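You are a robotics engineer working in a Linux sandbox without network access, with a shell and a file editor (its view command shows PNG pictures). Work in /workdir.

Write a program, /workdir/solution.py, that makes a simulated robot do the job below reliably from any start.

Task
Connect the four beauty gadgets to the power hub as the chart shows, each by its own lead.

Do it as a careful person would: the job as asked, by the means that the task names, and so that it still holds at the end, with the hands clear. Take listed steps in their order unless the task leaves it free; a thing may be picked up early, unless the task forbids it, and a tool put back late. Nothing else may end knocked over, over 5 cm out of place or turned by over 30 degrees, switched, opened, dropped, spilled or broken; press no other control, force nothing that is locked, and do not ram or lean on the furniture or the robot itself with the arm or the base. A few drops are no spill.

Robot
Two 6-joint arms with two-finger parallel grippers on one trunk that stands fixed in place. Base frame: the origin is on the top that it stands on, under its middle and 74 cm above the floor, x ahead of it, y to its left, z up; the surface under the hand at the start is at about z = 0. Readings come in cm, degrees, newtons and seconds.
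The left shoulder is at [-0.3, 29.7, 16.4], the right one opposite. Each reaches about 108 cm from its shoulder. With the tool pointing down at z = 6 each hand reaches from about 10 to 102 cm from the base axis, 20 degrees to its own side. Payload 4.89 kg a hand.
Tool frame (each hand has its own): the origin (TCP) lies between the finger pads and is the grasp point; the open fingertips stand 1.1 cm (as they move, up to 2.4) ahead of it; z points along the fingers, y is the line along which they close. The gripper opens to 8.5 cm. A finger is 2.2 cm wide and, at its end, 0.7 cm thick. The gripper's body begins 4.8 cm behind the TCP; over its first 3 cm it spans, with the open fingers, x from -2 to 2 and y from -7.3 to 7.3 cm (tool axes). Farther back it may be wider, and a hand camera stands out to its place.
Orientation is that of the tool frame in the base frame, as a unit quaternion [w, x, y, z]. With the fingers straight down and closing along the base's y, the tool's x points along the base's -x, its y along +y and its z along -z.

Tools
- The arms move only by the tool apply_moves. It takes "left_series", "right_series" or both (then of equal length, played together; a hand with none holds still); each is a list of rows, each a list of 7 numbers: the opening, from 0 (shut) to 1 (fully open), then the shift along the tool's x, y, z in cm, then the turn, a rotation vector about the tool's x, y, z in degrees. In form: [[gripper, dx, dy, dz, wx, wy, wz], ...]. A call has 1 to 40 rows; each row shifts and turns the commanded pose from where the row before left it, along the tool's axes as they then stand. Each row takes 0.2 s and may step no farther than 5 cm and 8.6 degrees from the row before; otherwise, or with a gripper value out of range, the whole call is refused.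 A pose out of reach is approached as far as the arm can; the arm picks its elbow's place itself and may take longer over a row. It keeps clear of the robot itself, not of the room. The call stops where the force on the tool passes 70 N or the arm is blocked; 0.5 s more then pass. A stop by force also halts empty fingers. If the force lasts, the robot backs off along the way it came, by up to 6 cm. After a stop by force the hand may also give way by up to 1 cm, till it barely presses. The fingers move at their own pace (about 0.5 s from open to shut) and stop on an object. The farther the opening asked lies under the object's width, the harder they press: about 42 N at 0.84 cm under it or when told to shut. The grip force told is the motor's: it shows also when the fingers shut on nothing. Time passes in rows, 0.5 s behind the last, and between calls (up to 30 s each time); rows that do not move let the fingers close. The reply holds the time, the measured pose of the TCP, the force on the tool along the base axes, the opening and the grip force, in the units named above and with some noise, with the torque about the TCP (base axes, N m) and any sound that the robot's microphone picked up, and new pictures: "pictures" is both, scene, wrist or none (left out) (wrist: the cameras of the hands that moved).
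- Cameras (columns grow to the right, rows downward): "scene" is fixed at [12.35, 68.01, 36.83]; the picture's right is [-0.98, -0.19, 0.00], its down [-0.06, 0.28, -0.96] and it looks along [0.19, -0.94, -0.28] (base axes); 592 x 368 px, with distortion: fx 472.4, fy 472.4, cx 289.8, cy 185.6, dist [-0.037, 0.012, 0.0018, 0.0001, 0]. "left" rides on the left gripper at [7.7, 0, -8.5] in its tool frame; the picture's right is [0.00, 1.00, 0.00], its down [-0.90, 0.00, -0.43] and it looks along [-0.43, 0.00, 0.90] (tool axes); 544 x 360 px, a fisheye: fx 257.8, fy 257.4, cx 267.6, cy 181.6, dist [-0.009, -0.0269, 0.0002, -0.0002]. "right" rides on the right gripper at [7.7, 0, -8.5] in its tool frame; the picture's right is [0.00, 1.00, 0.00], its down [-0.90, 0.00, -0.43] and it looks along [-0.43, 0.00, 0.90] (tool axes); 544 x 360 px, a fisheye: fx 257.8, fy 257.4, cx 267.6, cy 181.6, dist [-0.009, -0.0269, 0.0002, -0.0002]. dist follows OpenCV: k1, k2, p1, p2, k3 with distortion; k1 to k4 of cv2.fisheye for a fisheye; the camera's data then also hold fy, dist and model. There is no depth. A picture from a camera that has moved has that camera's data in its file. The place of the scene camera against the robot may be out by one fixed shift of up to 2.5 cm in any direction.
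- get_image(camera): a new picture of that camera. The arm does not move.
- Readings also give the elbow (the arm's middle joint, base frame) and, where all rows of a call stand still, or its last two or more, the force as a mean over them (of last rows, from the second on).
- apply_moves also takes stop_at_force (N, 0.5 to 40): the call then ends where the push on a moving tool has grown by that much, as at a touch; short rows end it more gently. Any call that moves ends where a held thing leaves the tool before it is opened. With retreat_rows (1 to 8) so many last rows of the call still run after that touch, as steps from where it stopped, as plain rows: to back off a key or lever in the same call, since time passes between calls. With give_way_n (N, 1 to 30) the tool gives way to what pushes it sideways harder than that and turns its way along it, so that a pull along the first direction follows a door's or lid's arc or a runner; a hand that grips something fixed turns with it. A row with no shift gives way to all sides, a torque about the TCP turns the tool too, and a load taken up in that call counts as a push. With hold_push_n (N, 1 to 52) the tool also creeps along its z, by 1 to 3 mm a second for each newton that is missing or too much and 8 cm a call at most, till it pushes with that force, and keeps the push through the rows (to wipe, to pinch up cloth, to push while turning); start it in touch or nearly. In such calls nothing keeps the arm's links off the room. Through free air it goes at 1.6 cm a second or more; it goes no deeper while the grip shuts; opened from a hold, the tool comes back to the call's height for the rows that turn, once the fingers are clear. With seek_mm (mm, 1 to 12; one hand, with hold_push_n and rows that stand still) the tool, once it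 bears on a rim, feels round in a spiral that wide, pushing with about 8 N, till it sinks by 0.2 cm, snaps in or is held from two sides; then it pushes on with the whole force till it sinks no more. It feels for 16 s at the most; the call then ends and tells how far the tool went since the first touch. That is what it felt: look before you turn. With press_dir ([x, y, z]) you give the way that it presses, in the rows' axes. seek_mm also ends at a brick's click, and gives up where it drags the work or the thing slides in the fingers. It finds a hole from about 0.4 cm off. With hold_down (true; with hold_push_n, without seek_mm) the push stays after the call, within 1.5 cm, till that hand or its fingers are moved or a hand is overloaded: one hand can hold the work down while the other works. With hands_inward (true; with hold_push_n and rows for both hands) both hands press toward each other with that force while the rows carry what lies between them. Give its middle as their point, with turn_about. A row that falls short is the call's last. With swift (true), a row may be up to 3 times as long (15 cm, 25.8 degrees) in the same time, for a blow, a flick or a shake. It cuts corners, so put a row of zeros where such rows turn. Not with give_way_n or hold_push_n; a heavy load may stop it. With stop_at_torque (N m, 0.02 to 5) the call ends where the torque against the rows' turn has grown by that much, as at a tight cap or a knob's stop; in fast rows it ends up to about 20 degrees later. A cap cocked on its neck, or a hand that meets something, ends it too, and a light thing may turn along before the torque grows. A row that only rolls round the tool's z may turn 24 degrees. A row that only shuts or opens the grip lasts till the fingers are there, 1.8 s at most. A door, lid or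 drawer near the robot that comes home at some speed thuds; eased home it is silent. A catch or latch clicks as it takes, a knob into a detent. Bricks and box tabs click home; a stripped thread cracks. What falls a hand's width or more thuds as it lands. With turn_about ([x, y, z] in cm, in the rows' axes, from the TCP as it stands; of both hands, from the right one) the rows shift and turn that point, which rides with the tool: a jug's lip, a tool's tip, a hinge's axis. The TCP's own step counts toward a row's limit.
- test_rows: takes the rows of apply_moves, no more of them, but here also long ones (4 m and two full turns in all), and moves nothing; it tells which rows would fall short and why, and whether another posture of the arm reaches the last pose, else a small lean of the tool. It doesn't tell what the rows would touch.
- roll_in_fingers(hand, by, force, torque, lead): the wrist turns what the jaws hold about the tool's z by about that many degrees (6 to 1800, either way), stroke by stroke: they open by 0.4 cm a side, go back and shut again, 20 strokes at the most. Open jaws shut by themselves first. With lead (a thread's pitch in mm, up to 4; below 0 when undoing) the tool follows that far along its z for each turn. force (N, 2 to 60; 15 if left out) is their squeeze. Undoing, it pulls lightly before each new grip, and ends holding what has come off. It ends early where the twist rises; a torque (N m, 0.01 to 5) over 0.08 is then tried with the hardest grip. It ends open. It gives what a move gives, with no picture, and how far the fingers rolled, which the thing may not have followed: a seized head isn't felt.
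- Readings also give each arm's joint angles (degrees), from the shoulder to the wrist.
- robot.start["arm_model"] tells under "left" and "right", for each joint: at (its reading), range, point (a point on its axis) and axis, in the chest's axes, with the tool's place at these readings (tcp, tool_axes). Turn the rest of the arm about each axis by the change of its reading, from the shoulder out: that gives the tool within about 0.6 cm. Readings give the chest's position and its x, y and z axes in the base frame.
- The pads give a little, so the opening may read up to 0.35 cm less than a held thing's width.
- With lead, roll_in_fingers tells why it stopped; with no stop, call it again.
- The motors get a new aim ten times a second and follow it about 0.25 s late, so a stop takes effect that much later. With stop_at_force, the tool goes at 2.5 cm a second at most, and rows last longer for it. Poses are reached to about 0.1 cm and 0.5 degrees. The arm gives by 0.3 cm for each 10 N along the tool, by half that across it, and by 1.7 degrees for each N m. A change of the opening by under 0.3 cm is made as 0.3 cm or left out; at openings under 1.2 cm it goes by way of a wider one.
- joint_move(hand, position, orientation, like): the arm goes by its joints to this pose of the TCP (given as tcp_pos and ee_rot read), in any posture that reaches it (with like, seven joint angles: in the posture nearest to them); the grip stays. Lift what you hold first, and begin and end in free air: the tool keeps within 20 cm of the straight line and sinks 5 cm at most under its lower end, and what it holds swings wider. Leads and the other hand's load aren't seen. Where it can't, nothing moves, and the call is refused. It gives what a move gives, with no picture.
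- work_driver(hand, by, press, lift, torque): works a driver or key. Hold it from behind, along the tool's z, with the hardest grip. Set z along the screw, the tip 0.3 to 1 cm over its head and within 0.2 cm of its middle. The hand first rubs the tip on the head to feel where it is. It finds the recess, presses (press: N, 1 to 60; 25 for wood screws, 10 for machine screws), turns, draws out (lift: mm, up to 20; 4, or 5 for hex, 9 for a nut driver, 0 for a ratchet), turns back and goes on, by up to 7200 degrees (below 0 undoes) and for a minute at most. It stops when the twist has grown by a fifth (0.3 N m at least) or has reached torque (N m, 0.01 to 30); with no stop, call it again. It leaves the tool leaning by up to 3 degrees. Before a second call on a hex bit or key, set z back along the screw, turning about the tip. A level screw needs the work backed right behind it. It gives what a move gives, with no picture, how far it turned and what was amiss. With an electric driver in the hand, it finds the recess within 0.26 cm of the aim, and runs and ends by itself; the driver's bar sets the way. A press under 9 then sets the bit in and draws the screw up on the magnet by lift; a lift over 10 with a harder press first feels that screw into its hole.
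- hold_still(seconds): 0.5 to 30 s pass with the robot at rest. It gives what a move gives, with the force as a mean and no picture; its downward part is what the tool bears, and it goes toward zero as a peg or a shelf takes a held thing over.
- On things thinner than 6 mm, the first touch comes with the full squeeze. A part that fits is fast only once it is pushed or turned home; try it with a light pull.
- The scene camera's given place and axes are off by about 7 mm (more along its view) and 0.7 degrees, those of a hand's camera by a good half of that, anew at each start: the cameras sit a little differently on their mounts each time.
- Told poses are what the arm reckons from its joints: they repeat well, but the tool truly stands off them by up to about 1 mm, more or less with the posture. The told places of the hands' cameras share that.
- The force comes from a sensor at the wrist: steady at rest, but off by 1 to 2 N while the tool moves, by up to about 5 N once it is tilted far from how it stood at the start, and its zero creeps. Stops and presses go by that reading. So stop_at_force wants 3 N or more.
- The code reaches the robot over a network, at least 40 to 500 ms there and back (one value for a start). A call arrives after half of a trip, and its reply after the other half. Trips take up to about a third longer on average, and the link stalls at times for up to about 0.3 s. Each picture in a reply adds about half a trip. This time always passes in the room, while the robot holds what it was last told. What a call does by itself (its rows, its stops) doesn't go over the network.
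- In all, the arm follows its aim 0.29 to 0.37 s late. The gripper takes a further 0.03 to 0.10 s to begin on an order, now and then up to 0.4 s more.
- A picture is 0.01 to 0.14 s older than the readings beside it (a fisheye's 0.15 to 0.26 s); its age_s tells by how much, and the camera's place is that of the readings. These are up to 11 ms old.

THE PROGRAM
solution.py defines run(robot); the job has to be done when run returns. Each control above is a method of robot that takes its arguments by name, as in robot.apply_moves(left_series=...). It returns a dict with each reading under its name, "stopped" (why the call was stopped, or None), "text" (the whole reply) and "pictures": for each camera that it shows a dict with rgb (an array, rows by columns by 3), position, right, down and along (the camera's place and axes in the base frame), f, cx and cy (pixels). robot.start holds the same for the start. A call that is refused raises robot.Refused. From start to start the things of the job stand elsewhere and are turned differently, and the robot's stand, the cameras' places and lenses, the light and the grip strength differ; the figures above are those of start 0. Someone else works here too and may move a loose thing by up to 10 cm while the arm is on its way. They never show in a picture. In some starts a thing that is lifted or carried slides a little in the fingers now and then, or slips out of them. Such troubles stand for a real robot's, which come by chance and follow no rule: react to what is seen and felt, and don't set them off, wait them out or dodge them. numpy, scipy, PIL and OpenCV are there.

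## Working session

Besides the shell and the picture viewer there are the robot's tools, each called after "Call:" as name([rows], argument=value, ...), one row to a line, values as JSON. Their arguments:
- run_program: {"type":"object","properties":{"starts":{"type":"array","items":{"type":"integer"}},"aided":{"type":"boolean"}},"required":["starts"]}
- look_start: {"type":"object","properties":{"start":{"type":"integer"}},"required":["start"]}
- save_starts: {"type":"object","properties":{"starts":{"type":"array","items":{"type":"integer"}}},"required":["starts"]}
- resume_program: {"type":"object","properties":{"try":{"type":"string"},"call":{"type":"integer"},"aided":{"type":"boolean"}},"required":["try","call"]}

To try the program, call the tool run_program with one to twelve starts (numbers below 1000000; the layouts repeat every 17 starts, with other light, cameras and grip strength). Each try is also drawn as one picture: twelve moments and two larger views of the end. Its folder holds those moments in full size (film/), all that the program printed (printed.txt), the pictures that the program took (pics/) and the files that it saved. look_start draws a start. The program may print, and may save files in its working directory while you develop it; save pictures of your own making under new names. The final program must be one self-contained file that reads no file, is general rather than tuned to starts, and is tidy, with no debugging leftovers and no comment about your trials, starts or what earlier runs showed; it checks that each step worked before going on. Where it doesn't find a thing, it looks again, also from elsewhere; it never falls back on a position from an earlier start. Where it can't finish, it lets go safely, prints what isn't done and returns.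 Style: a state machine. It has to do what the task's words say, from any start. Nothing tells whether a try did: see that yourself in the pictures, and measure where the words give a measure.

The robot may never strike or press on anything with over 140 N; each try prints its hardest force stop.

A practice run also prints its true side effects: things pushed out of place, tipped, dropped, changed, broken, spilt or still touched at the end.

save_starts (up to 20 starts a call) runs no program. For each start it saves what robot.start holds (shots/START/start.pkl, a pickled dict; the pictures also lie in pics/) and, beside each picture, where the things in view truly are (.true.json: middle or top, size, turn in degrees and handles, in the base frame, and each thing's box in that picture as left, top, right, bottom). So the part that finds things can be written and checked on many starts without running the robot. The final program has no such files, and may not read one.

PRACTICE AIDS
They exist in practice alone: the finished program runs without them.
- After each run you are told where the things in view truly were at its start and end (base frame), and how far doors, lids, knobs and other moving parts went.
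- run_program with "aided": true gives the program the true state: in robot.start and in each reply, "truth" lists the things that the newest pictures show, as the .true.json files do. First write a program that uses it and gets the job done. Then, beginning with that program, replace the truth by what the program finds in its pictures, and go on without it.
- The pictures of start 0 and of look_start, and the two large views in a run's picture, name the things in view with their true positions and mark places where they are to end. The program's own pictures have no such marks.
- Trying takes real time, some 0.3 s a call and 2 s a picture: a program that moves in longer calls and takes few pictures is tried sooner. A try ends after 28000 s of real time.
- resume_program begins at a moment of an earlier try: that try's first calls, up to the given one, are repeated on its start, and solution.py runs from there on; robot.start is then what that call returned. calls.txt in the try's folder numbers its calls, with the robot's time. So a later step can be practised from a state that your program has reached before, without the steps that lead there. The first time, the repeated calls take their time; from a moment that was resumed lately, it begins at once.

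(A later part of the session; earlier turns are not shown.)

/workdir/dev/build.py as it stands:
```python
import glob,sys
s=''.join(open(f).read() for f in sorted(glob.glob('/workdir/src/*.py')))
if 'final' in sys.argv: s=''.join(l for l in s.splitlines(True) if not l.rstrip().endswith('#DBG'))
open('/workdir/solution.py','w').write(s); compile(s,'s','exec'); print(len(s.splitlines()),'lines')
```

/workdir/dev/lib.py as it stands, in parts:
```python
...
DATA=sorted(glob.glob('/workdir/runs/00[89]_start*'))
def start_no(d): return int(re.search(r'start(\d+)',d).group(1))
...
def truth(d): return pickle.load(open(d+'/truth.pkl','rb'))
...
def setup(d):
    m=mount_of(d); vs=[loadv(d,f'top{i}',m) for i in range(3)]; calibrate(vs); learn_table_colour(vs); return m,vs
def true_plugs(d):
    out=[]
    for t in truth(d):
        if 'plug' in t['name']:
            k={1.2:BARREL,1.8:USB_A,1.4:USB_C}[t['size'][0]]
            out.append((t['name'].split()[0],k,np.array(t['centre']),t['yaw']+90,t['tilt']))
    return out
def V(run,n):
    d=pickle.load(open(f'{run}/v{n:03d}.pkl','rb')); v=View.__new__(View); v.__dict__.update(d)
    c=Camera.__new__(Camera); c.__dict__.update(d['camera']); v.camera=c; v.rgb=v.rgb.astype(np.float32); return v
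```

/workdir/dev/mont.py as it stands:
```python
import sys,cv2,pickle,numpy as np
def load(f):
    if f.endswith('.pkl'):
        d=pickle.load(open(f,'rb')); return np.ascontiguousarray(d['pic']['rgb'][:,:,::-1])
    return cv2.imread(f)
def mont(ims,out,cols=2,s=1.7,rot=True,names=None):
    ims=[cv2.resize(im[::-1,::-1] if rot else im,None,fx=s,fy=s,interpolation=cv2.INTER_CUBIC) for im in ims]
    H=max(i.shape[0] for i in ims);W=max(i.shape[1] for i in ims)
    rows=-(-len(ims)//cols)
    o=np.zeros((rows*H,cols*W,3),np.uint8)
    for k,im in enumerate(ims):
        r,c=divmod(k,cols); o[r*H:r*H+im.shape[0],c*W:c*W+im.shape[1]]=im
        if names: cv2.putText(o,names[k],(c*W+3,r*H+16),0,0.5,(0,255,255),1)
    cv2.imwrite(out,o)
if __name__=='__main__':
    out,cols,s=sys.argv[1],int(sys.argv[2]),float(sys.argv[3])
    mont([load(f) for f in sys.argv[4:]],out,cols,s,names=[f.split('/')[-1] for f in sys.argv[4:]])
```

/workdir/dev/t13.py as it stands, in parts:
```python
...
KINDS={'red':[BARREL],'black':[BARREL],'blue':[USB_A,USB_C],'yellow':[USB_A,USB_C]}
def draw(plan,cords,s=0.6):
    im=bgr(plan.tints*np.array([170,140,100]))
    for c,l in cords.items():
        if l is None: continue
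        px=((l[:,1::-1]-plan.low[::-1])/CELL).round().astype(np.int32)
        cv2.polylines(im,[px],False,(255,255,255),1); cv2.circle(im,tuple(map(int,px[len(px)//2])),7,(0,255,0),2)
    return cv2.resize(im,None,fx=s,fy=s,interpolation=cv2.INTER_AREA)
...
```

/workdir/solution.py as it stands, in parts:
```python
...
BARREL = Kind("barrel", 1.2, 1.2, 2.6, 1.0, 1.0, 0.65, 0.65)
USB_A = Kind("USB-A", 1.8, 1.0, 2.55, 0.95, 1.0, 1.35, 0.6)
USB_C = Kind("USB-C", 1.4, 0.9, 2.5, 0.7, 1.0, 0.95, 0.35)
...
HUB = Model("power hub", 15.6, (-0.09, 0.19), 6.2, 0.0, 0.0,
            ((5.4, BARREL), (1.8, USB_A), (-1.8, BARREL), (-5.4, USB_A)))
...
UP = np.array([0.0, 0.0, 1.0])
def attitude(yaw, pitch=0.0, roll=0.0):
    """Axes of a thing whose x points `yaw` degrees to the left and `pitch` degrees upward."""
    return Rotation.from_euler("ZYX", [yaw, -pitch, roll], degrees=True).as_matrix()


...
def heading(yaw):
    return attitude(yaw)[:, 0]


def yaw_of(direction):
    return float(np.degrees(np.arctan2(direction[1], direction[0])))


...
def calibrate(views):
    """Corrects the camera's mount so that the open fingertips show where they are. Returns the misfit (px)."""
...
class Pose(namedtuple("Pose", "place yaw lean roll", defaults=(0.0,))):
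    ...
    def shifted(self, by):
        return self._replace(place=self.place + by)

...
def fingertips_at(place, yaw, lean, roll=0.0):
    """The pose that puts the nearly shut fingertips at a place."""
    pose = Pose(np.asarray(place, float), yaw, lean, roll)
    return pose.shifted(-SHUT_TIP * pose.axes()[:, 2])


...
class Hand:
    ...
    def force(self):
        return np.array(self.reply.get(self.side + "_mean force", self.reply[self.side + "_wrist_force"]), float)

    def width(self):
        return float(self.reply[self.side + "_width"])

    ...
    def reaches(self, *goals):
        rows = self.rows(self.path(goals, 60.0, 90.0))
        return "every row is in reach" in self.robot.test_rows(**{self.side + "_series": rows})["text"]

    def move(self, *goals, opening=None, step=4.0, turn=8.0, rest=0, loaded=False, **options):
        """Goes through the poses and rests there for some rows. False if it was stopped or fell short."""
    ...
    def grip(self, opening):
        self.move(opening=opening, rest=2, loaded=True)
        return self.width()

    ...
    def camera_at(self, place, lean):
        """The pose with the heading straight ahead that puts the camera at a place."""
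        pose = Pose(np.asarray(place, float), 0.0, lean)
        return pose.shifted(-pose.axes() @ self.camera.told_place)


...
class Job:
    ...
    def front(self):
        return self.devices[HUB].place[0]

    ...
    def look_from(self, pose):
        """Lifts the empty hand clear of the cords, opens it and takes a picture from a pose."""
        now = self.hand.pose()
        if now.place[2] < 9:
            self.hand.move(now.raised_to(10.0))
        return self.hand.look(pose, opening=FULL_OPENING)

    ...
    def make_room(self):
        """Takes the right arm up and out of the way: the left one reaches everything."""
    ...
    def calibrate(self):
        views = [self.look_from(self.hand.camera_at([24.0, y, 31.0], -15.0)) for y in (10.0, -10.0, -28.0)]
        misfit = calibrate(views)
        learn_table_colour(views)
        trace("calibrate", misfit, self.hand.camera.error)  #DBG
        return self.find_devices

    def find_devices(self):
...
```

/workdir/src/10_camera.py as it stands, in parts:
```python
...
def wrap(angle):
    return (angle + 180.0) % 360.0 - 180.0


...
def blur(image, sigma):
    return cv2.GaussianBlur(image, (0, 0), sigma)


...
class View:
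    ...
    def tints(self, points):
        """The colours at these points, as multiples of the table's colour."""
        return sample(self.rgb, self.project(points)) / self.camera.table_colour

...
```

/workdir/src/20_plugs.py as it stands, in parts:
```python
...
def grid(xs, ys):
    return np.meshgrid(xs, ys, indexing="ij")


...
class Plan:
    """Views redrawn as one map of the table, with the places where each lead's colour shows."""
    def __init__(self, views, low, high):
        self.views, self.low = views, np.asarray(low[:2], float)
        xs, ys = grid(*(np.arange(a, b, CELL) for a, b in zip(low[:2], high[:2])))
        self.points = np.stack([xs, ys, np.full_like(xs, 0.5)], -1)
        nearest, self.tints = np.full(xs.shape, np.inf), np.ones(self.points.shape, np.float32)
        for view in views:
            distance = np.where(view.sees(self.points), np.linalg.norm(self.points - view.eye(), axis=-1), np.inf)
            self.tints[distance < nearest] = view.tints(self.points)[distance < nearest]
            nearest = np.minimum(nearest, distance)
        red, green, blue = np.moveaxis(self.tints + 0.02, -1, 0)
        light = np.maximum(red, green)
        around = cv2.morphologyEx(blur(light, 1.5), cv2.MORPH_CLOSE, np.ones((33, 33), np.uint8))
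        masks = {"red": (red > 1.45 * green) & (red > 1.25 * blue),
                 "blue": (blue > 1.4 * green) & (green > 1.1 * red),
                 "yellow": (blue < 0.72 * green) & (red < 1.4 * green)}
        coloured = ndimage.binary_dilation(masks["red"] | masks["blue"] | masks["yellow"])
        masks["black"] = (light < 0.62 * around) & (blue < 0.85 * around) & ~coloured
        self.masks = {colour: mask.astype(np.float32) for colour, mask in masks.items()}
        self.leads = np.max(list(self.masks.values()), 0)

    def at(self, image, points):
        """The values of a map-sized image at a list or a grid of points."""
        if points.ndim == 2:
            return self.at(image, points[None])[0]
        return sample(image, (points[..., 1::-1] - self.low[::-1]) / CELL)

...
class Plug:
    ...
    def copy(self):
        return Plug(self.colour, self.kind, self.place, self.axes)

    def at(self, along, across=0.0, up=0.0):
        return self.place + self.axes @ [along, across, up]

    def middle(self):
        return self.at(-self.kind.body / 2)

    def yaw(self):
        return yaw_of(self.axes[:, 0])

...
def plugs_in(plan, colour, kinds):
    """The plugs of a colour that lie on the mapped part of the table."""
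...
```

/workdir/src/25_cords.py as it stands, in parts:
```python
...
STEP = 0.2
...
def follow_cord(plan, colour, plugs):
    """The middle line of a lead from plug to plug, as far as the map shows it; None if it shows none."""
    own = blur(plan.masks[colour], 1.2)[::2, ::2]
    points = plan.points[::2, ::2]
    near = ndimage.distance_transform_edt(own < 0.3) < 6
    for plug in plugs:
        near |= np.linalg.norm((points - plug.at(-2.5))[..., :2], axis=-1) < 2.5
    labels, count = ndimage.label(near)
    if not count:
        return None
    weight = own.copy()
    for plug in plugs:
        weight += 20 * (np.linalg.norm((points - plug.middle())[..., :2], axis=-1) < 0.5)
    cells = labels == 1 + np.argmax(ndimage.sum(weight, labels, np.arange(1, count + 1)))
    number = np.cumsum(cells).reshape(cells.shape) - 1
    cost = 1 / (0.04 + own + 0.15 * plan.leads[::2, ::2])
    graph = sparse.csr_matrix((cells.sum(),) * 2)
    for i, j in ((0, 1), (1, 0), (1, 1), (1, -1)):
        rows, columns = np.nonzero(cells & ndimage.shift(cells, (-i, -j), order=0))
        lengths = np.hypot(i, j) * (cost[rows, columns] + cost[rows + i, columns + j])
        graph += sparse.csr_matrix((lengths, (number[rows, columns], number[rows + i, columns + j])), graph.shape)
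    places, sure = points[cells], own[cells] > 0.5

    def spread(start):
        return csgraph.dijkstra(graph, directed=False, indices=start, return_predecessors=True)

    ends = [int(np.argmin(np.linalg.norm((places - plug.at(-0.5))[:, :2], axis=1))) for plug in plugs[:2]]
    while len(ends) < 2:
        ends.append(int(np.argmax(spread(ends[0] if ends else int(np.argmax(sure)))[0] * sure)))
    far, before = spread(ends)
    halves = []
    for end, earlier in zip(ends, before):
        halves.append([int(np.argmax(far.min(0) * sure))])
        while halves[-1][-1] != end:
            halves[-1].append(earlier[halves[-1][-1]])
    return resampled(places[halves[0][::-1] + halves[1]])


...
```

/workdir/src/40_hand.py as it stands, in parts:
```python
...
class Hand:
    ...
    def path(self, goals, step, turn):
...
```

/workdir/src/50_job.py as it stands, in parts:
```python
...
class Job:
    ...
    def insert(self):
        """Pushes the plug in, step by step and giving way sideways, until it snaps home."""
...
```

View /workdir/view/m.png

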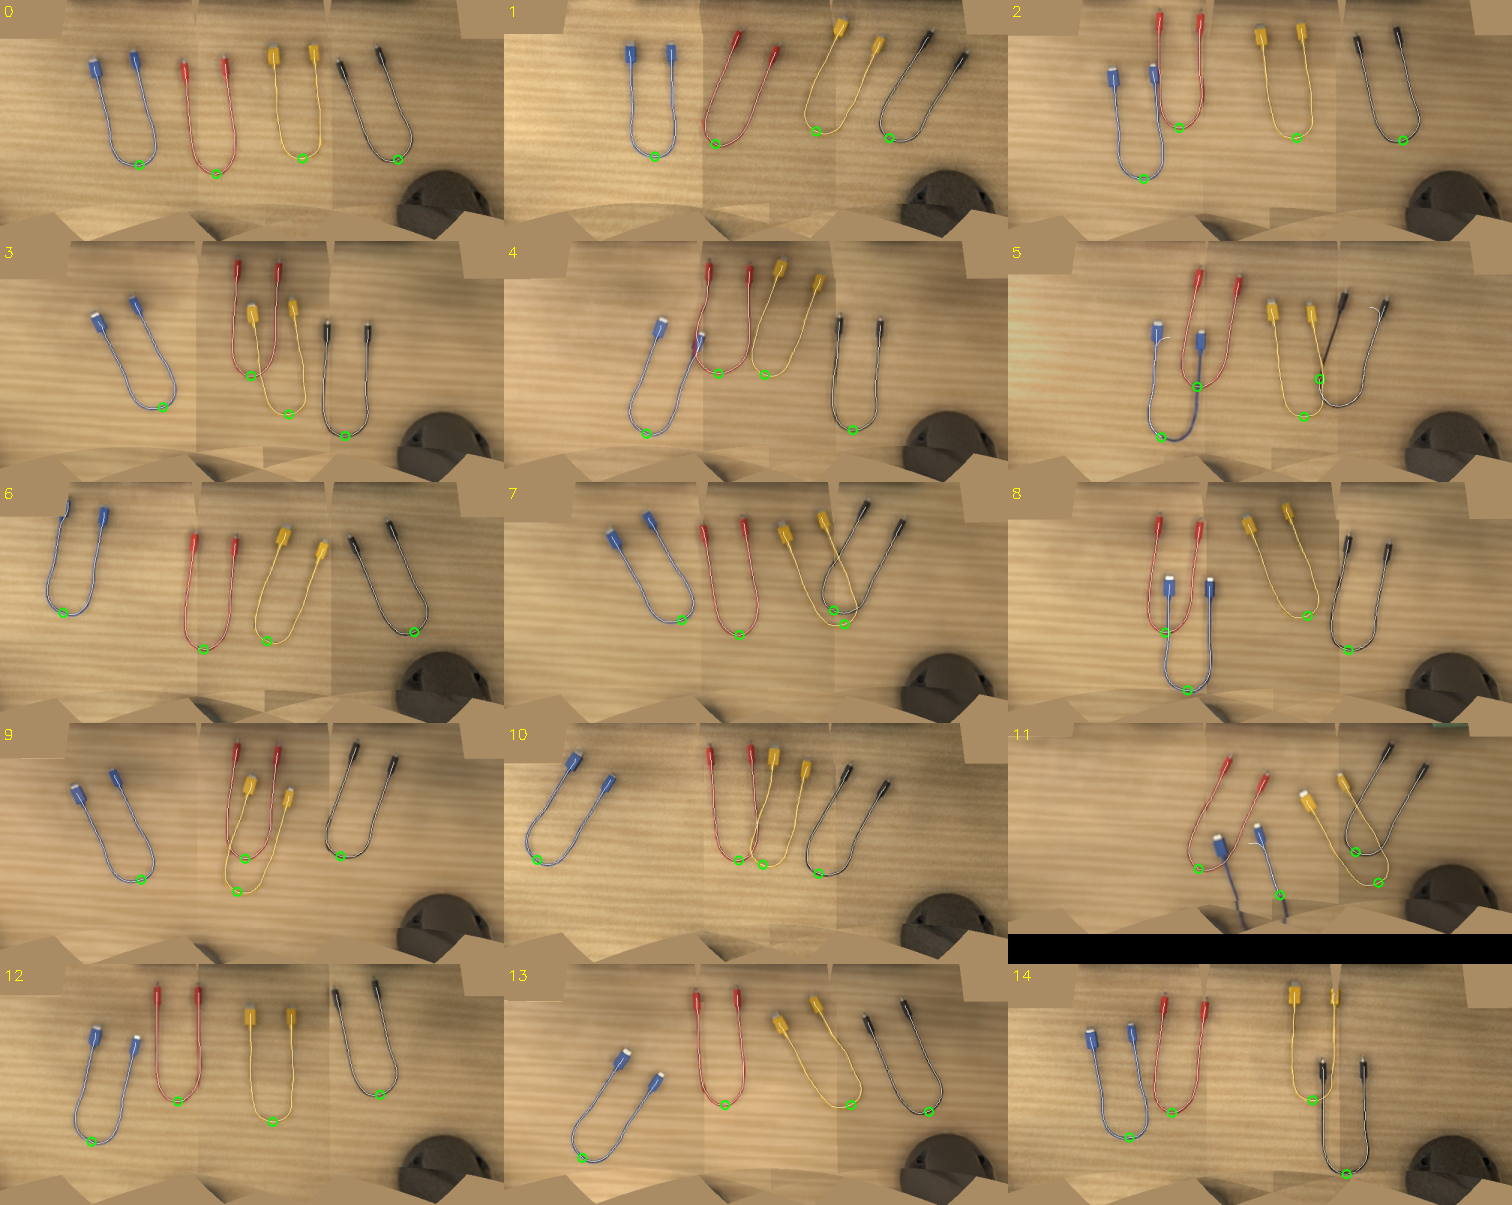

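```bash
cd /workdir && cat > dev/t14.py <<'EOF'
import sys; sys.path.insert(0,'/workdir/dev')
from t13 import *
np.set_printoptions(precision=2,suppress=True,linewidth=200)
for d in DATA:
    m,vs=setup(d)
    plan=Plan(vs,(2,-52),(42.2 if start_no(d)%17!=11 else 37.2,32))
    L=np.log(plan.tints+0.03); small=cv2.resize(L,None,fx=.25,fy=.25,interpolation=cv2.INTER_AREA)
    bg=cv2.resize(ndimage.median_filter(small,(11,11,1)),L.shape[1::-1]); D=L-bg
    F=np.stack([D[...,0]-D[...,1],D[...,2]-D[...,1],D[...,1]],-1)
    row=[]
    for c in KINDS:
        ps=sorted(plugs_in(plan,c,KINDS[c]),key=lambda p:-p.sureness)[:2]
        l=follow_cord(plan,c,[p for p in ps if p.sureness>0.15])[25:-25]
        v=plan.at(F,l); row.append(f"{c[:3]} {np.median(v,0)}")
    far=(ndimage.distance_transform_edt(plan.leads<.5)>12)&(plan.points[...,0]>14)&(plan.points[...,0]<38)
    print(start_no(d)%17,*row,'tab',np.percentile(np.abs(F[far]),99.9,0))
EOF
python3 dev/t14.py
```

```text
0 red [ 0.51 -0.05 -0.73] bla [ 0.07 -0.13 -0.91] blu [-0.14  0.49 -0.62] yel [ 0.07 -0.5  -0.09] tab [0.05 0.08 0.14]
1 red [ 0.55 -0.03 -0.85] bla [ 0.04 -0.05 -1.02] blu [-0.2   0.53 -0.6 ] yel [ 0.07 -0.52 -0.09] tab [0.05 0.08 0.16]
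2 red [ 0.62 -0.03 -0.87] bla [ 0.06 -0.04 -1.12] blu [-0.22  0.55 -0.66] yel [ 0.06 -0.57 -0.07] tab [0.03 0.06 0.17]
3 red [ 0.54 -0.01 -0.74] bla [ 0.04 -0.05 -0.91] blu [-0.19  0.51 -0.6 ] yel [ 0.06 -0.5  -0.08] tab [0.03 0.07 0.14]
4 red [ 0.47 -0.02 -0.66] bla [ 0.05 -0.07 -0.86] blu [-0.13  0.43 -0.57] yel [ 0.06 -0.47 -0.1 ] tab [0.04 0.06 0.23]
5 red [ 0.51 -0.02 -0.72] bla [ 0.06 -0.04 -0.94] blu [-0.15  0.49 -0.63] yel [ 0.06 -0.49 -0.08] tab [0.05 0.06 0.13]
6 red [ 0.59 -0.04 -0.84] bla [ 0.05 -0.11 -1.13] blu [-0.2   0.53 -0.72] yel [ 0.06 -0.55 -0.07] tab [0.04 0.06 0.13]
7 red [ 0.5  -0.03 -0.74] bla [ 0.04 -0.04 -0.85] blu [-0.15  0.48 -0.57] yel [ 0.05 -0.46 -0.05] tab [0.03 0.06 0.13]
8 red [ 0.62 -0.04 -0.86] bla [ 0.09 -0.11 -1.12] blu [-0.16  0.49 -0.63] yel [ 0.07 -0.6  -0.1 ] tab [0.04 0.06 0.17]
9 red [ 0.57 -0.06 -0.81] bla [ 0.08 -0.13 -1.03] blu [-0.18  0.5  -0.65] yel [ 0.05 -0.53 -0.08] tab [0.03 0.06 0.2 ]
10 red [ 0.63 -0.01 -0.96] bla [ 0.06 -0.04 -1.18] blu [-0.19  0.53 -0.78] yel [ 0.06 -0.59 -0.03] tab [0.05 0.08 0.25]
11 red [ 0.42 -0.03 -0.67] bla [ 0.04 -0.03 -0.81] blu [-0.12  0.45 -0.55] yel [ 0.06 -0.41 -0.12] tab [0.22 0.06 0.26]
12 red [ 0.45 -0.01 -0.65] bla [ 0.03 -0.03 -0.8 ] blu [-0.12  0.44 -0.56] yel [ 0.06 -0.45 -0.09] tab [0.04 0.07 0.21]
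13 red [ 0.61 -0.01 -0.86] bla [ 0.08 -0.05 -1.19] blu [-0.2   0.53 -0.72] yel [ 0.06 -0.55 -0.06] tab [0.03 0.05 0.24]
14 red [ 0.66 -0.02 -0.9 ] bla [ 0.05 -0.1  -1.21] blu [-0.26  0.59 -0.74] yel [ 0.06 -0.58 -0.05] tab [0.05 0.08 0.18]
```

```bash
cd /workdir && python3 - <<'EOF'
p='/workdir/src/20_plugs.py'; s=open(p).read()
a=s.index('        red, green, blue = np.moveaxis(self.tints + 0.02'); b=s.index('    def at(self, image')
s=s[:a]+'''        logs = np.log(self.tints + 0.03)
        table = cv2.resize(ndimage.median_filter(logs[2::5, 2::5], (11, 11, 1)), logs.shape[1::-1])
        red, green, blue = np.moveaxis(logs - table, -1, 0)
        bright = np.clip(-green, 0, 1)
        masks = {"red": red - green > 0.16 + 0.17 * bright,
                 "blue": (blue - green > 0.16 + 0.17 * bright) & (red - green < 0.03),
                 "yellow": (green - blue > 0.27 + 0.3 * bright) & (red - green < 0.3)}
        coloured = ndimage.binary_dilation(masks["red"] | masks["blue"] | masks["yellow"])
        masks["black"] = (np.maximum(red, green) < -0.46) & ~coloured
        self.masks = {colour: mask.astype(np.float32) for colour, mask in masks.items()}
        self.leads = np.max(list(self.masks.values()), 0)

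'''.replace('bright','dark')+s[b:]
s=s.replace('''            nearest = np.minimum(nearest, distance)
''','''            nearest = np.minimum(nearest, distance)
        self.seen = np.isfinite(nearest)
''')
open(p,'w').write(s)
p='/workdir/src/25_cords.py'; s=open(p).read()
s=s.replace('''    near = ndimage.distance_transform_edt(own < 0.3) < 6
''','''    away = ndimage.distance_transform_edt(own < 0.3) * STEP
    near = (away < 1.0) | (away < 3.0) & (blur(plan.leads, 2.0)[::2, ::2] > 0.15)
''')
s=s.replace('''    for plug in plugs:
        near |= np.linalg.norm((points - plug.at(-2.5))[..., :2], axis=-1) < 2.5
    labels, count = ndimage.label(near)
    if not count:
        return None
    weight = own.copy()
    for plug in plugs:
        weight += 20 * (np.linalg.norm((points - plug.middle())[..., :2], axis=-1) < 0.5)
''','''    weight = own.copy()
    for plug in plugs:
        apart = np.linalg.norm((points - plug.at(-2.5))[..., :2], axis=-1)
        near, weight = near | (apart < 2.5), weight + 20 * (apart < 0.5)
    labels, count = ndimage.label(near)
    if not count:
        return None
''')
s=s.replace('''    ends = [int(np.argmin(np.linalg.norm((places - plug.at(-0.5))[:, :2], axis=1))) for plug in plugs[:2]]
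''','''    apart = [np.linalg.norm((places - plug.at(-0.5))[:, :2], axis=1) for plug in plugs[:2]]
    ends = [int(np.argmin(gaps)) for gaps in apart if gaps.min() < 0.5]
''')
s=s.replace('''    far, before = spread(ends)
    halves = []
    for end, earlier in zip(ends, before):
        halves.append([int(np.argmax(far.min(0) * sure))])
''','''    far, before = spread(ends)
    halves = []
    for end, earlier in zip(ends, before):
        halves.append([int(np.argmax(far.min(0) * sure))])
''')
open(p,'w').write(s)
EOF
cat > dev/t15.py <<'EOF'
import sys; sys.path.insert(0,'/workdir/dev')
from t13 import *
ims=[]
for d in DATA:
    m,vs=setup(d)
    plan=Plan(vs,(2,-52),(42.2 if start_no(d)%17!=11 else 37.2,32)); tp=true_plugs(d); row=[]
    for c in KINDS:
        ps=sorted(plugs_in(plan,c,KINDS[c]),key=lambda p:-p.sureness)
        for p in ps:
            t=[t for t in tp if t[0]==c and np.linalg.norm((t[2]-p.at(-1.3))[:2])<0.8 and abs(wrap(t[3]-p.yaw()))<10]
            row.append(f"{c[:3]}{'' if t else '!FALSE'}{'' if not t or t[0][1] is p.kind else '?'}{p.sureness:.1f}")
    print(start_no(d)%17,*row)
    im=np.full(plan.tints.shape,200,np.uint8)
    for c,col in (('red',(0,0,255)),('blue',(255,0,0)),('yellow',(0,190,255)),('black',(0,0,0))): im[plan.masks[c]>0]=col
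    ims.append(im)
mont([ims[i] for i in (4,5,7,11)],'/workdir/view/m.png',2,0.9)
EOF
python3 dev/t15.py; cp view/m.png view/m2.png; python3 dev/t13.py
```

```text
0 red0.9 red0.9 bla1.0 bla0.9 blu0.9 blu0.8 yel0.9 yel0.9
1 red0.9 red0.9 bla0.9 bla0.9 blu0.9 blu0.9 blu!FALSE-0.1 yel0.9 yel?0.8
2 red1.0 red1.0 bla0.9 bla0.9 blu0.9 blu0.9 yel1.0 yel0.9
3 red1.0 red1.0 bla1.0 bla1.0 blu0.9 blu0.7 yel0.9 yel0.9
4 red1.0 red0.9 red!FALSE-0.1 bla0.9 bla0.8 bla!FALSE-0.0 blu0.8 blu?0.5 yel0.9 yel0.9
5 red0.9 red0.9 bla1.0 bla1.0 blu?0.9 blu0.8 yel0.9 yel?0.9
6 red0.9 red0.9 bla1.0 bla0.9 blu0.8 yel0.9 yel?0.9
7 red1.0 bla1.0 bla1.0 blu0.9 blu0.9 yel?0.9 yel0.9
8 red1.0 red1.0 bla1.0 bla1.0 blu0.8 blu0.8 blu!FALSE0.0 yel0.9 yel0.9
9 red1.0 red1.0 bla1.0 bla1.0 bla!FALSE0.1 blu0.9 blu0.7 yel0.9 yel0.9
10 red1.0 red0.9 bla1.0 bla1.0 blu0.9 blu0.8 yel0.9 yel0.9
11 red1.0 red1.0 bla1.0 bla1.0 blu0.8 blu?0.7 yel0.9 yel0.9
12 red1.0 red0.9 bla1.0 bla0.9 blu?0.9 blu0.8 yel0.9 yel0.9
13 red0.9 red0.9 bla1.0 bla0.9 blu0.9 blu0.8 yel?0.9 yel0.9
14 red1.0 red0.9 bla1.0 bla0.9 bla!FALSE0.0 blu0.9 blu0.8 blu!FALSE-0.2 yel0.9 yel?0.4
0 [40, 40, 40, 40] 0.6s
1 [40, 40, 40, 40] 0.7s
2 [40, 40, 40, 40] 0.6s
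3 [40, 40, 40, 40] red/yel@20,-11:1.09 0.6s
4 [40, 40, 40, 40] red/blu@23,-0:0.90 0.6s
5 [40, 40, 40, 40] red/blu@18,0:0.15 bla/yel@16,-20:1.16 bla/yel@21,-20:-0.03 0.6s
6 [40, 40, 41, 40] 0.5s
7 [41, 40, 40, 40] bla/yel@21,-27:0.82 bla/yel@29,-24:0.15 0.6s
8 [40, 40, 40, 40] red/blu@17,5:0.27 0.6s
9 [40, 40, 40, 40] red/yel@21,-6:-0.07 0.6s
10 [40, 40, 40, 40] red/yel@21,-9:0.11 red/yel@25,-10:0.04 0.6s
11 [40, 40, 16, 40] bla/yel@23,-26:0.05 bla/yel@16,-30:1.23 0.6s
12 [40, 40, 40, 40] 0.6s
13 [40, 40, 40, 40] 0.6s
14 [40, 40, 40, 40] bla/yel@20,-21:1.34 0.7s
```

View /workdir/view/m2.png

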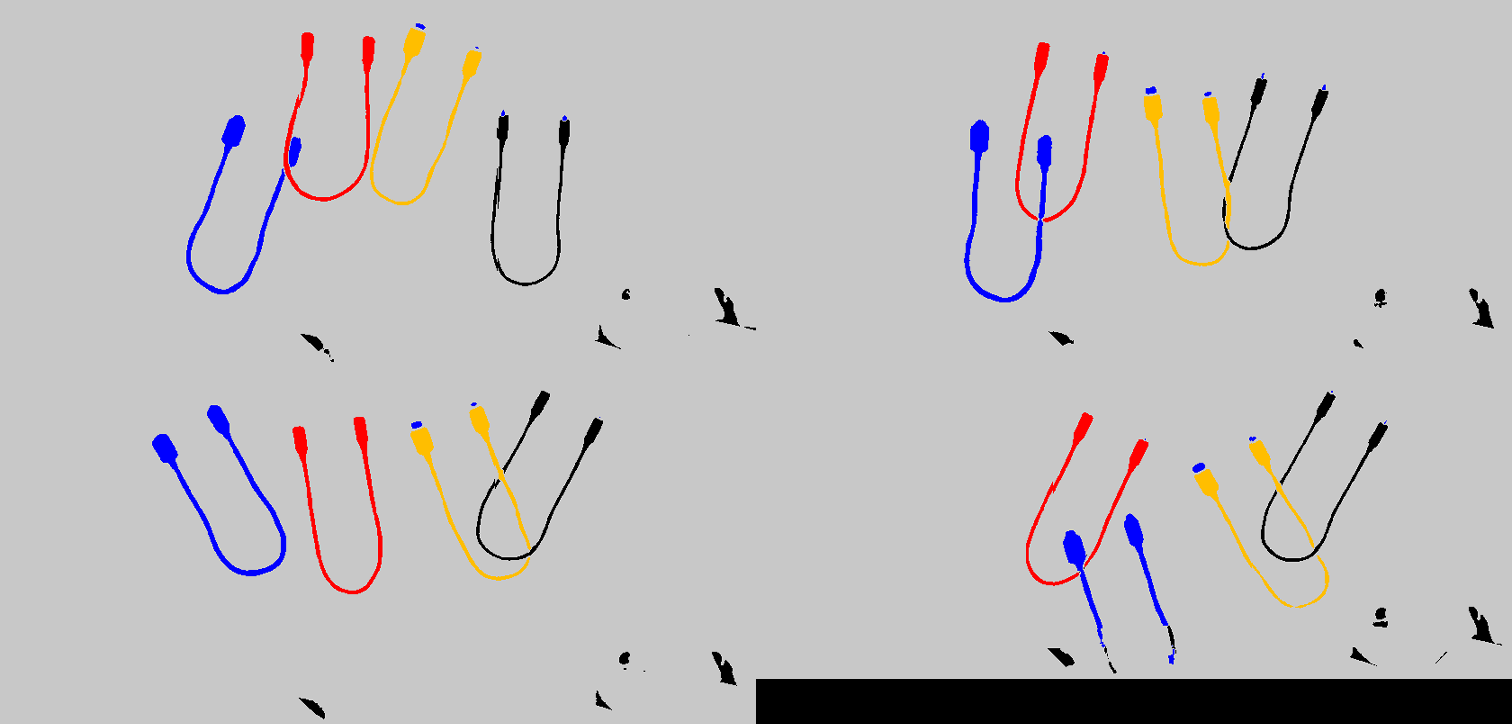

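```bash
cd /workdir && python3 - <<'EOF'
p='/workdir/src/20_plugs.py'; s=open(p).read()
s=s.replace('''"blue": (blue - green > 0.16 + 0.17 * dark) & (red - green < 0.03),''','''"blue": (blue - green > 0.4 - 0.15 * dark) & (red - green < 0.03),''')
open(p,'w').write(s)
EOF
python3 dev/t15.py | tail -4; python3 dev/t13.py | cut -c1-100 | head -12
cat > dev/exp1.py <<'EOF'

KINDS={'red':[BARREL],'black':[BARREL],'blue':[USB_A,USB_C],'yellow':[USB_A,USB_C]}
class Exp(Job):
    def look_all(self):
        f=self.front(); ys=np.maximum(self.devices[HUB].place[1]+np.arange(30,-31,-15),-42)
        self.views=[self.look_from(self.hand.camera_at([f-16,y,33],-17)) for y in ys[::1 if self.hand.place[1]>ys[2] else -1]]
    def tr(self,c,extra=[]):
        plan=Plan(self.views+extra,(2,-52),(self.front()-.3,40))
        ps=[p for p in sorted(plugs_in(plan,c,KINDS[c]),key=lambda p:-p.sureness)[:2] if p.sureness>.15]
        return plan,ps,follow_cord(plan,c,ps)
    def transfer(self,c,goal,gyaw,shots=False):
        hand=self.hand
        plan,ps,line=self.tr(c); B=line[len(line)//2]
        v=self.look_from(hand.camera_at([B[0]+3,B[1],22],-17))
        plan,ps,line=self.tr(c,[v]); other=plan.leads-plan.masks[c]
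        for i in sorted(range(30,len(line)-30),key=lambda i:abs(i-len(line)//2)):
            t=yaw_of(line[i+4]-line[i-4]); xs,ys=grid(np.arange(-1.3,1.31,.1),np.arange(-1.7,1.71,.1))
            if plan.at(other,line[i]+np.stack([xs,ys,0*xs],-1)@attitude(t).T).mean()<.005: break
        B=line[i]*[1,1,0]; M=(line[15]+line[-16])/2*[1,1,0]; u=yaw_of(M-B); R=np.linalg.norm(M-B)
        G=np.array([*goal,0.])
        def arc(M,u,yaw,lean):
            return [fingertips_at(M-heading(u)*R*np.cos(a)+UP*(0.13+1.1*abs(np.sin(np.radians(lean)))+R*np.sin(a)*k),yaw,lean) for a,k in zip(np.radians([0,15,30,45,60,75,90]),(1,.95,.95,1,1.05,1.15,1.55))]
        for turn,lean in [(a,l) for l in (0,15,-15) for a in (0,180)]:
            yaw=wrap(t+turn); up=arc(M,u,yaw,lean); dn=arc(G,gyaw,yaw+wrap(gyaw-u),lean)[::-1]
            if abs(yaw)<135 and yaw<110 and hand.reaches(up[0].shifted(8*UP),up[0],up[3],up[-1],dn[0],dn[3],dn[-1]): break
        else: print('no reach',c); return
        hand.move(up[0].shifted(8*UP),up[0].shifted(2*UP),opening=1.6)
        ok=hand.move(up[0],step=.5,stop_at_force=8); w=hand.grip(0)
        print(c,'B',B.round(1),i,len(line),'yaw',round(yaw),lean,'ok',ok,'w',w,'R',round(R,1))
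        hand.move(*up[1:],step=2); print(' F',hand.force().round(1),hand.width())
        if shots: self.robot.get_image(camera='scene')
        hand.move(dn[0],step=2,rest=3)
        if shots: self.robot.get_image(camera='scene')
        hand.move(*dn[1:-1],dn[-1].shifted(.4*UP),step=1.5); print(' F',hand.force().round(1),hand.width())
        hand.grip(1.8)
        self.look_all(); plan,ps,line=self.tr(c); print('  ->',[(p.middle().round(1).tolist(),round(p.yaw())) for p in ps],line[len(line)//2].round(1))
def run(robot):
    j=Exp(robot); j.make_room(); j.calibrate(); j.find_devices(); j.look_all(); f=j.front(); y=j.devices[HUB].place[1]
    j.transfer('blue',(f-8,y+35),0,True)
    j.transfer('red',(f-10,y+16),0,True)
    j.transfer('black',(f-10,y+3),0,True)
    j.transfer('blue',(f-12,y-22),0)
EOF
python3 dev/build.py && cat dev/exp1.py >> solution.py
```

```text
11 red1.0 red1.0 bla1.0 bla1.0 blu0.9 blu?0.9 yel0.9 yel0.9
12 red1.0 red0.9 bla1.0 bla0.9 blu?0.9 blu0.8 yel0.9 yel0.9
13 red0.9 red0.9 bla1.0 bla0.9 blu0.9 blu0.9 yel?0.9 yel0.9
14 red1.0 red0.9 bla0.9 bla!FALSE0.0 blu0.9 blu0.9 yel0.9 yel?0.4
0 [40, 40, 40, 40] 0.6s
1 [40, 41, 40, 40] 0.5s
2 [40, 40, 40, 40] 0.6s
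3 [40, 40, 40, 40] red/yel@20,-11:1.09 0.6s
4 [40, 40, 40, 40] red/blu@23,-0:0.91 0.6s
5 [40, 40, 40, 40] red/blu@18,0:0.10 bla/yel@16,-20:1.16 bla/yel@21,-20:-0.03 0.6s
6 [40, 40, 41, 40] 0.5s
7 [41, 40, 40, 40] bla/yel@21,-27:0.82 bla/yel@29,-24:0.15 0.6s
8 [40, 40, 40, 40] red/blu@17,5:0.31 0.5s
9 [40, 40, 40, 40] red/yel@21,-6:-0.07 0.6s
10 [40, 40, 40, 40] red/yel@21,-9:0.11 red/yel@25,-10:0.04 0.6s
11 [40, 40, 11, 40] bla/yel@23,-26:0.05 bla/yel@16,-30:1.23 0.5s
1170 lines
```

Call:
run_program(starts=[5,7])

```text
start 5: the program ran to its end; ended at 171 s after 79 calls; force stops 0; side effects: none; picture: runs/012_start5/film.png
truly, at the start (base frame, cm): red lead middle [24.8, -1.1, 0.2]; red plug middle [34.4, -6.4, 0.6], turned -101.0 degrees; red plug middle [35.7, 0.3, 0.6], turned -101.0 degrees; blue lead middle [15.5, 4.3, 0.3]; blue plug middle [26.7, 7.1, 0.5], turned -94.0 degrees; blue plug middle [25.2, -0.2, 0.5], turned -92.0 degrees; black lead middle [21.3, -24.3, 0.3]; black plug middle [30.7, -30.7, 0.6], turned -109.0 degrees; black plug middle [31.9, -24.0, 0.6], turned -107.0 degrees; yellow lead middle [19.6, -16.8, 0.3]; yellow plug middle [30.1, -12.2, 0.5], turned -82.0 degrees; yellow plug middle [29.7, -18.6, 0.5], turned -79.0 degrees; lit mirror middle [47.5, 15.8, 10.5], turned -90.0 degrees; nail drill middle [47.5, 5.2, 9.4], turned -90.0 degrees; brush washer middle [47.5, -33.0, 7.1], turned -90.0 degrees; purple pyjama top middle [52.8, 34.7, 4.4], its own corners (two of the hem, then the upper outer ends) [[62.2, 35.5, 0.4], [51.8, 32.9, 0.2], [60.9, 47.6, 1.2], [59.7, 28.8, 0.1]], the middle of its top edge [41.8, 37.9, 0.4], 12% lying open
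truly, at the end (base frame, cm): red lead middle [22.7, 7.3, 0.2]; red plug middle [32.8, 3.3, 0.6], turned -81.0 degrees; red plug middle [33.4, 11.3, 0.6], turned -96.0 degrees; blue lead middle [23.1, 26.6, 0.7]; blue plug middle [33.3, 28.2, 0.5], turned -113.0 degrees; blue plug middle [32.4, 24.4, 0.5], turned -74.0 degrees; black lead middle [22.9, -5.0, 0.5]; black plug middle [34.3, -8.5, 0.6], turned -86.0 degrees; black plug middle [32.1, -1.8, 0.6], turned -103.0 degrees; yellow lead middle [21.8, -20.9, 0.2]; yellow plug middle [30.3, -12.3, 0.5], turned -65.0 degrees; yellow plug middle [32.1, -20.7, 0.5], turned -58.0 degrees; lit mirror middle [47.5, 15.8, 10.5], turned -90.0 degrees; purple pyjama top middle [52.8, 34.7, 4.4], its own corners (two of the hem, then the upper outer ends) [[62.2, 35.5, 0.4], [51.8, 32.9, 0.2], [60.9, 47.6, 1.2], [59.7, 28.8, 0.1]], the middle of its top edge [41.8, 37.9, 0.4], 12% lying open; nail drill middle [47.5, 5.2, 9.4], turned -90.0 degrees; power hub middle [47.5, -8.5, 3.1], turned -90.0 degrees
blue B [8.8 5.2 0. ] 100 200 yaw 72 15 ok True w 0.07 R 14.7
 F [-0.4  0.5 -0.5] 0.07
 F [-0.1  0.4  0.9] 0.07
  -> [([32.4, 24.5, 0.5], 15), ([33.2, 28.2, 0.5], -21)] [17.6 26.9  0.5]
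red B [17.6  0.4  0. ] 99 199 yaw -104 0 ok True w 0.12 R 15.2
 F [ 0.2  0.1 -0.2] 0.07
 F [0.2 0.  0.8] 0.07
  -> [([33.3, 11.3, 0.6], -6), ([32.7, 3.3, 0.6], 11)] [15.9  7.4  0.5]
black B [ 14.4 -23.    0. ] 101 203 yaw 86 -15 ok True w 0.21 R 15.2
 F [-0.6 -0.7 -0.9] 0.21
 F [ 0.1 -0.9 -0.1] 0.21
  -> [([34.2, -8.5, 0.6], 5), ([32.0, -1.8, 0.6], -13)] [16.2 -5.9  0.5]
no reach blue

start 7: the program ran to its end; ended at 164 s after 74 calls; force stops 0; side effects: none; picture: runs/012_start7/film.png
truly, at the start (base frame, cm): red lead middle [23.8, -6.4, 0.2]; red plug middle [34.7, -8.2, 0.6], turned -81.0 degrees; red plug middle [33.7, -1.5, 0.6], turned -81.0 degrees; blue lead middle [25.1, 5.5, 0.2]; blue plug middle [32.6, 13.6, 0.5], turned -61.0 degrees; blue plug middle [35.8, 7.6, 0.5], turned -61.0 degrees; black lead middle [26.9, -26.2, 0.3]; black plug middle [34.7, -34.0, 0.6], turned -117.0 degrees; black plug middle [37.8, -28.1, 0.6], turned -118.0 degrees; yellow lead middle [24.9, -22.0, 0.3]; yellow plug middle [33.5, -15.0, 0.5], turned -70.0 degrees; yellow plug middle [35.8, -21.4, 0.5], turned -70.0 degrees; brush washer middle [47.5, -33.0, 7.1], turned -90.0 degrees; wax warmer middle [47.5, -22.4, 6.3], turned -90.0 degrees; lit mirror middle [47.5, 15.8, 10.5], turned -90.0 degrees; nail drill middle [47.5, 5.2, 9.4], turned -90.0 degrees
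truly, at the end (base frame, cm): red lead middle [22.7, 7.3, 0.3]; red plug middle [32.8, 3.6, 0.6], turned -77.0 degrees; red plug middle [33.1, 11.2, 0.6], turned -101.0 degrees; blue lead middle [24.0, 26.2, 0.7]; blue plug middle [34.2, 28.0, 0.5], turned -109.0 degrees; blue plug middle [33.7, 23.3, 0.5], turned -76.0 degrees; black lead middle [23.4, -5.7, 0.4]; black plug middle [33.8, -10.1, 0.6], turned -84.0 degrees; black plug middle [33.7, -2.7, 0.6], turned -102.0 degrees; yellow lead middle [27.5, -25.4, 0.2]; yellow plug middle [33.9, -15.2, 0.5], turned -42.0 degrees; yellow plug middle [37.6, -23.0, 0.5], turned -51.0 degrees; lit mirror middle [47.5, 15.8, 10.5], turned -90.0 degrees; purple pyjama top middle [52.8, 34.8, 4.4], its own corners (two of the hem, then the upper outer ends) [[62.2, 35.6, 0.4], [51.8, 32.9, 0.2], [60.9, 47.6, 1.2], [59.7, 28.8, 0.1]], the middle of its top edge [41.8, 37.9, 0.4], 12% lying open; nail drill middle [47.5, 5.2, 9.4], turned -90.0 degrees; power hub middle [47.5, -8.5, 3.1], turned -90.0 degrees
blue B [19.3  2.1  0. ] 99 199 yaw -64 -15 ok True w 0.07 R 14.7
 F [-1.2 -0.7 -0.1] 0.03
 F [-1.1 -0.7  1. ] 0.03
  -> [([33.8, 23.4, 0.5], 15), ([34.2, 28.0, 0.5], -19)] [17.9 26.7  0.5]
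red B [16.6 -7.3  0. ] 99 199 yaw -83 0 ok True w 0.2 R 15.2
 F [-0.5 -0.1 -0.3] 0.17
 F [-0.3  0.5  0.5] 0.07
  -> [([33.1, 11.2, 0.6], -12), ([32.8, 3.7, 0.6], 14)] [16.1  7.3  0.5]
black B [ 20.9 -23.    0. ] 100 200 yaw 64 0 ok True w 0.27 R 14.9
 F [ 0.1 -0.2 -0.1] 0.27
 F [ 0.  -0.2  0.2] 0.27
  -> [([33.7, -2.7, 0.6], -13), ([33.8, -10.0, 0.6], 6)] [17.  -5.7  0.5]
no reach blue
```

```bash
cd /workdir && ls runs/012_start5/pics | grep scene | grep png; python3 - <<'EOF'
import sys; sys.path.insert(0,'/workdir/dev')
from t13 import *
ims=[]
for r in ('012_start5','012_start7'):
    n=len(glob.glob(f'/workdir/runs/{r}/v*.pkl'))
    vs=[V(f'/workdir/runs/{r}',i) for i in range(n-5,n)]
    ims.append(draw(Plan(vs,(2,-52),(42.2,40)),{},0.8)[::-1,::-1])
sc=[cv2.resize(cv2.imread(f),None,fx=.83,fy=.83) for f in sorted(glob.glob('/workdir/runs/012_start5/pics/*scene.png'))[-6:]]
W=1472; rows=[np.hstack(ims)]+[np.hstack(sc[i:i+3]) for i in (0,3)]
cv2.imwrite('/workdir/view/m.png',np.vstack([r[:,:W] for r in rows]))
EOF
```

```text
000_scene.png
031_scene.png
033_scene.png
054_scene.png
056_scene.png
081_scene.png
083_scene.png
```

View /workdir/view/m.png

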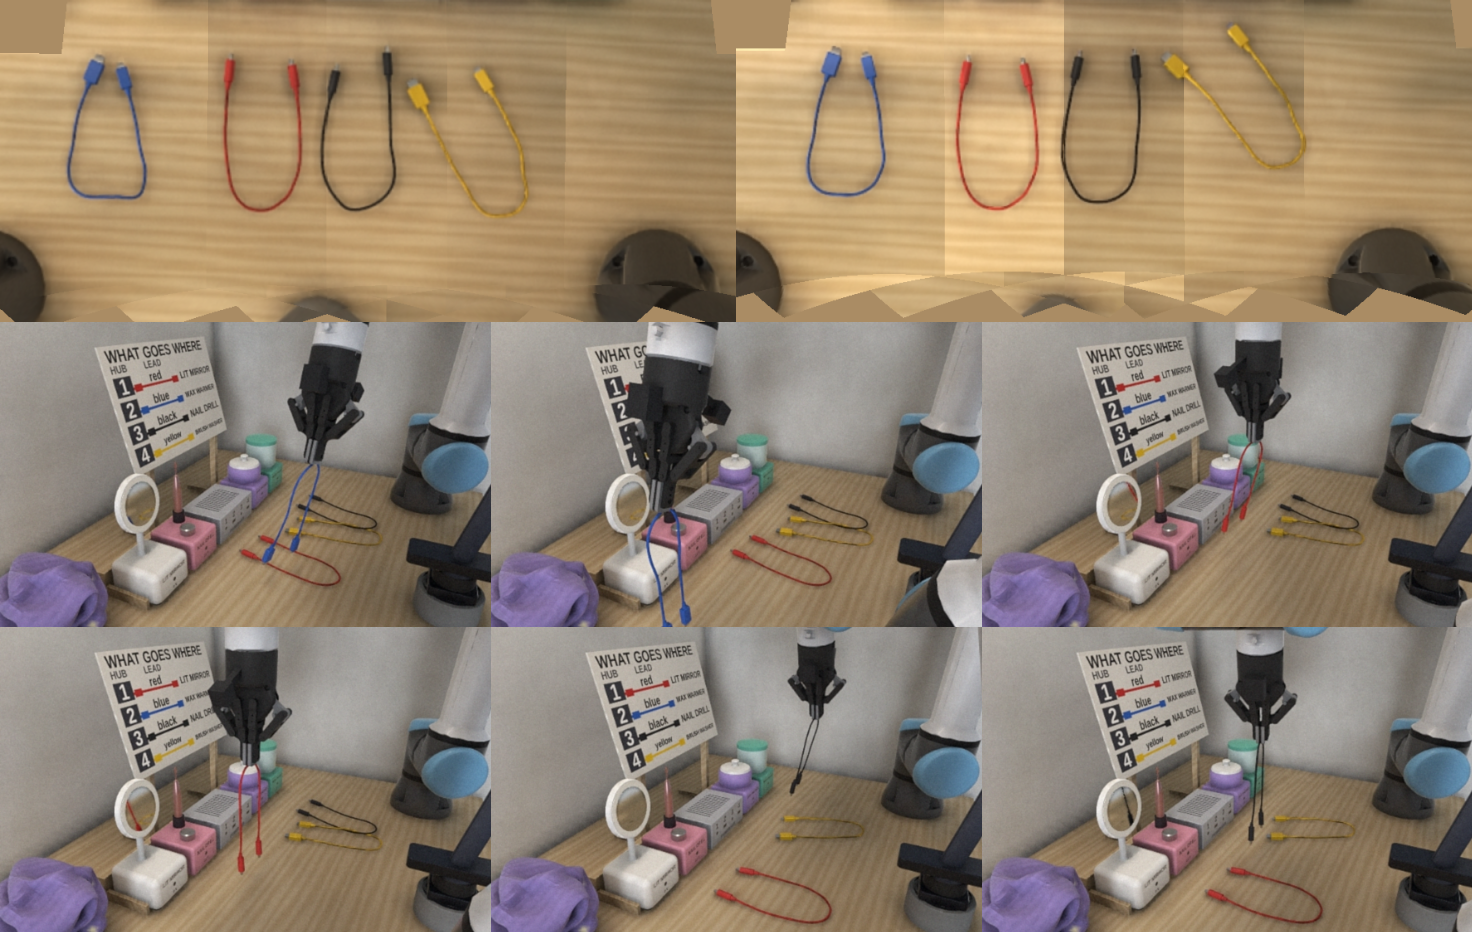

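```bash
cd /workdir
python3 dev/mont.py view/m.png 3 1.05 runs/008_start19/{front1,near1,top1}.pkl runs/008_start21/{front1,near1,top1}.pkl runs/009_start29/{front1,front2,near1}.pkl; python3 - <<'EOF'
import pickle,json,glob
for t in pickle.load(open('/workdir/runs/009_start29/truth.pkl','rb')):
    if 'plug' not in t['name'] and 'lead' not in t['name']: print({k:v for k,v in t.items() if k in('name','centre','size','yaw','top','handles','tilt')})
for t in pickle.load(open('/workdir/runs/008_start19/truth.pkl','rb')):
    if 'drill' in t['name']: print({k:v for k,v in t.items() if k not in('box',)})
EOF
```

```text
{'name': 'nail drill', 'centre': [47.5, 5.2, 9.4], 'size': [8.8, 10.0, 18.8], 'yaw': -90.0, 'tilt': 0}
{'name': 'power hub', 'centre': [47.5, -8.5, 3.1], 'size': [15.6, 10.0, 6.2], 'yaw': -90.0, 'tilt': 0}
{'name': 'lit mirror', 'centre': [59.8, 11.6, 10.5], 'size': [9.8, 10.0, 20.9], 'yaw': -91.0, 'tilt': 0}
{'name': 'purple pyjama top', 'centre': [52.8, 34.7, 4.4]}
{'name': 'brush washer', 'centre': [47.5, -33.0, 7.1], 'size': [9.2, 10.0, 14.2], 'yaw': -90.0, 'tilt': 0}
{'name': 'wax warmer', 'centre': [59.8, -13.6, 6.3], 'size': [9.2, 10.0, 12.5], 'yaw': -93.0, 'tilt': 0}
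{'name': 'nail drill', 'centre': [59.5, -4.2, 9.4], 'size': [8.8, 10.0, 18.8], 'yaw': -91.0, 'tilt': 0, 'foot_top_z': [0.0, 18.8]}
```

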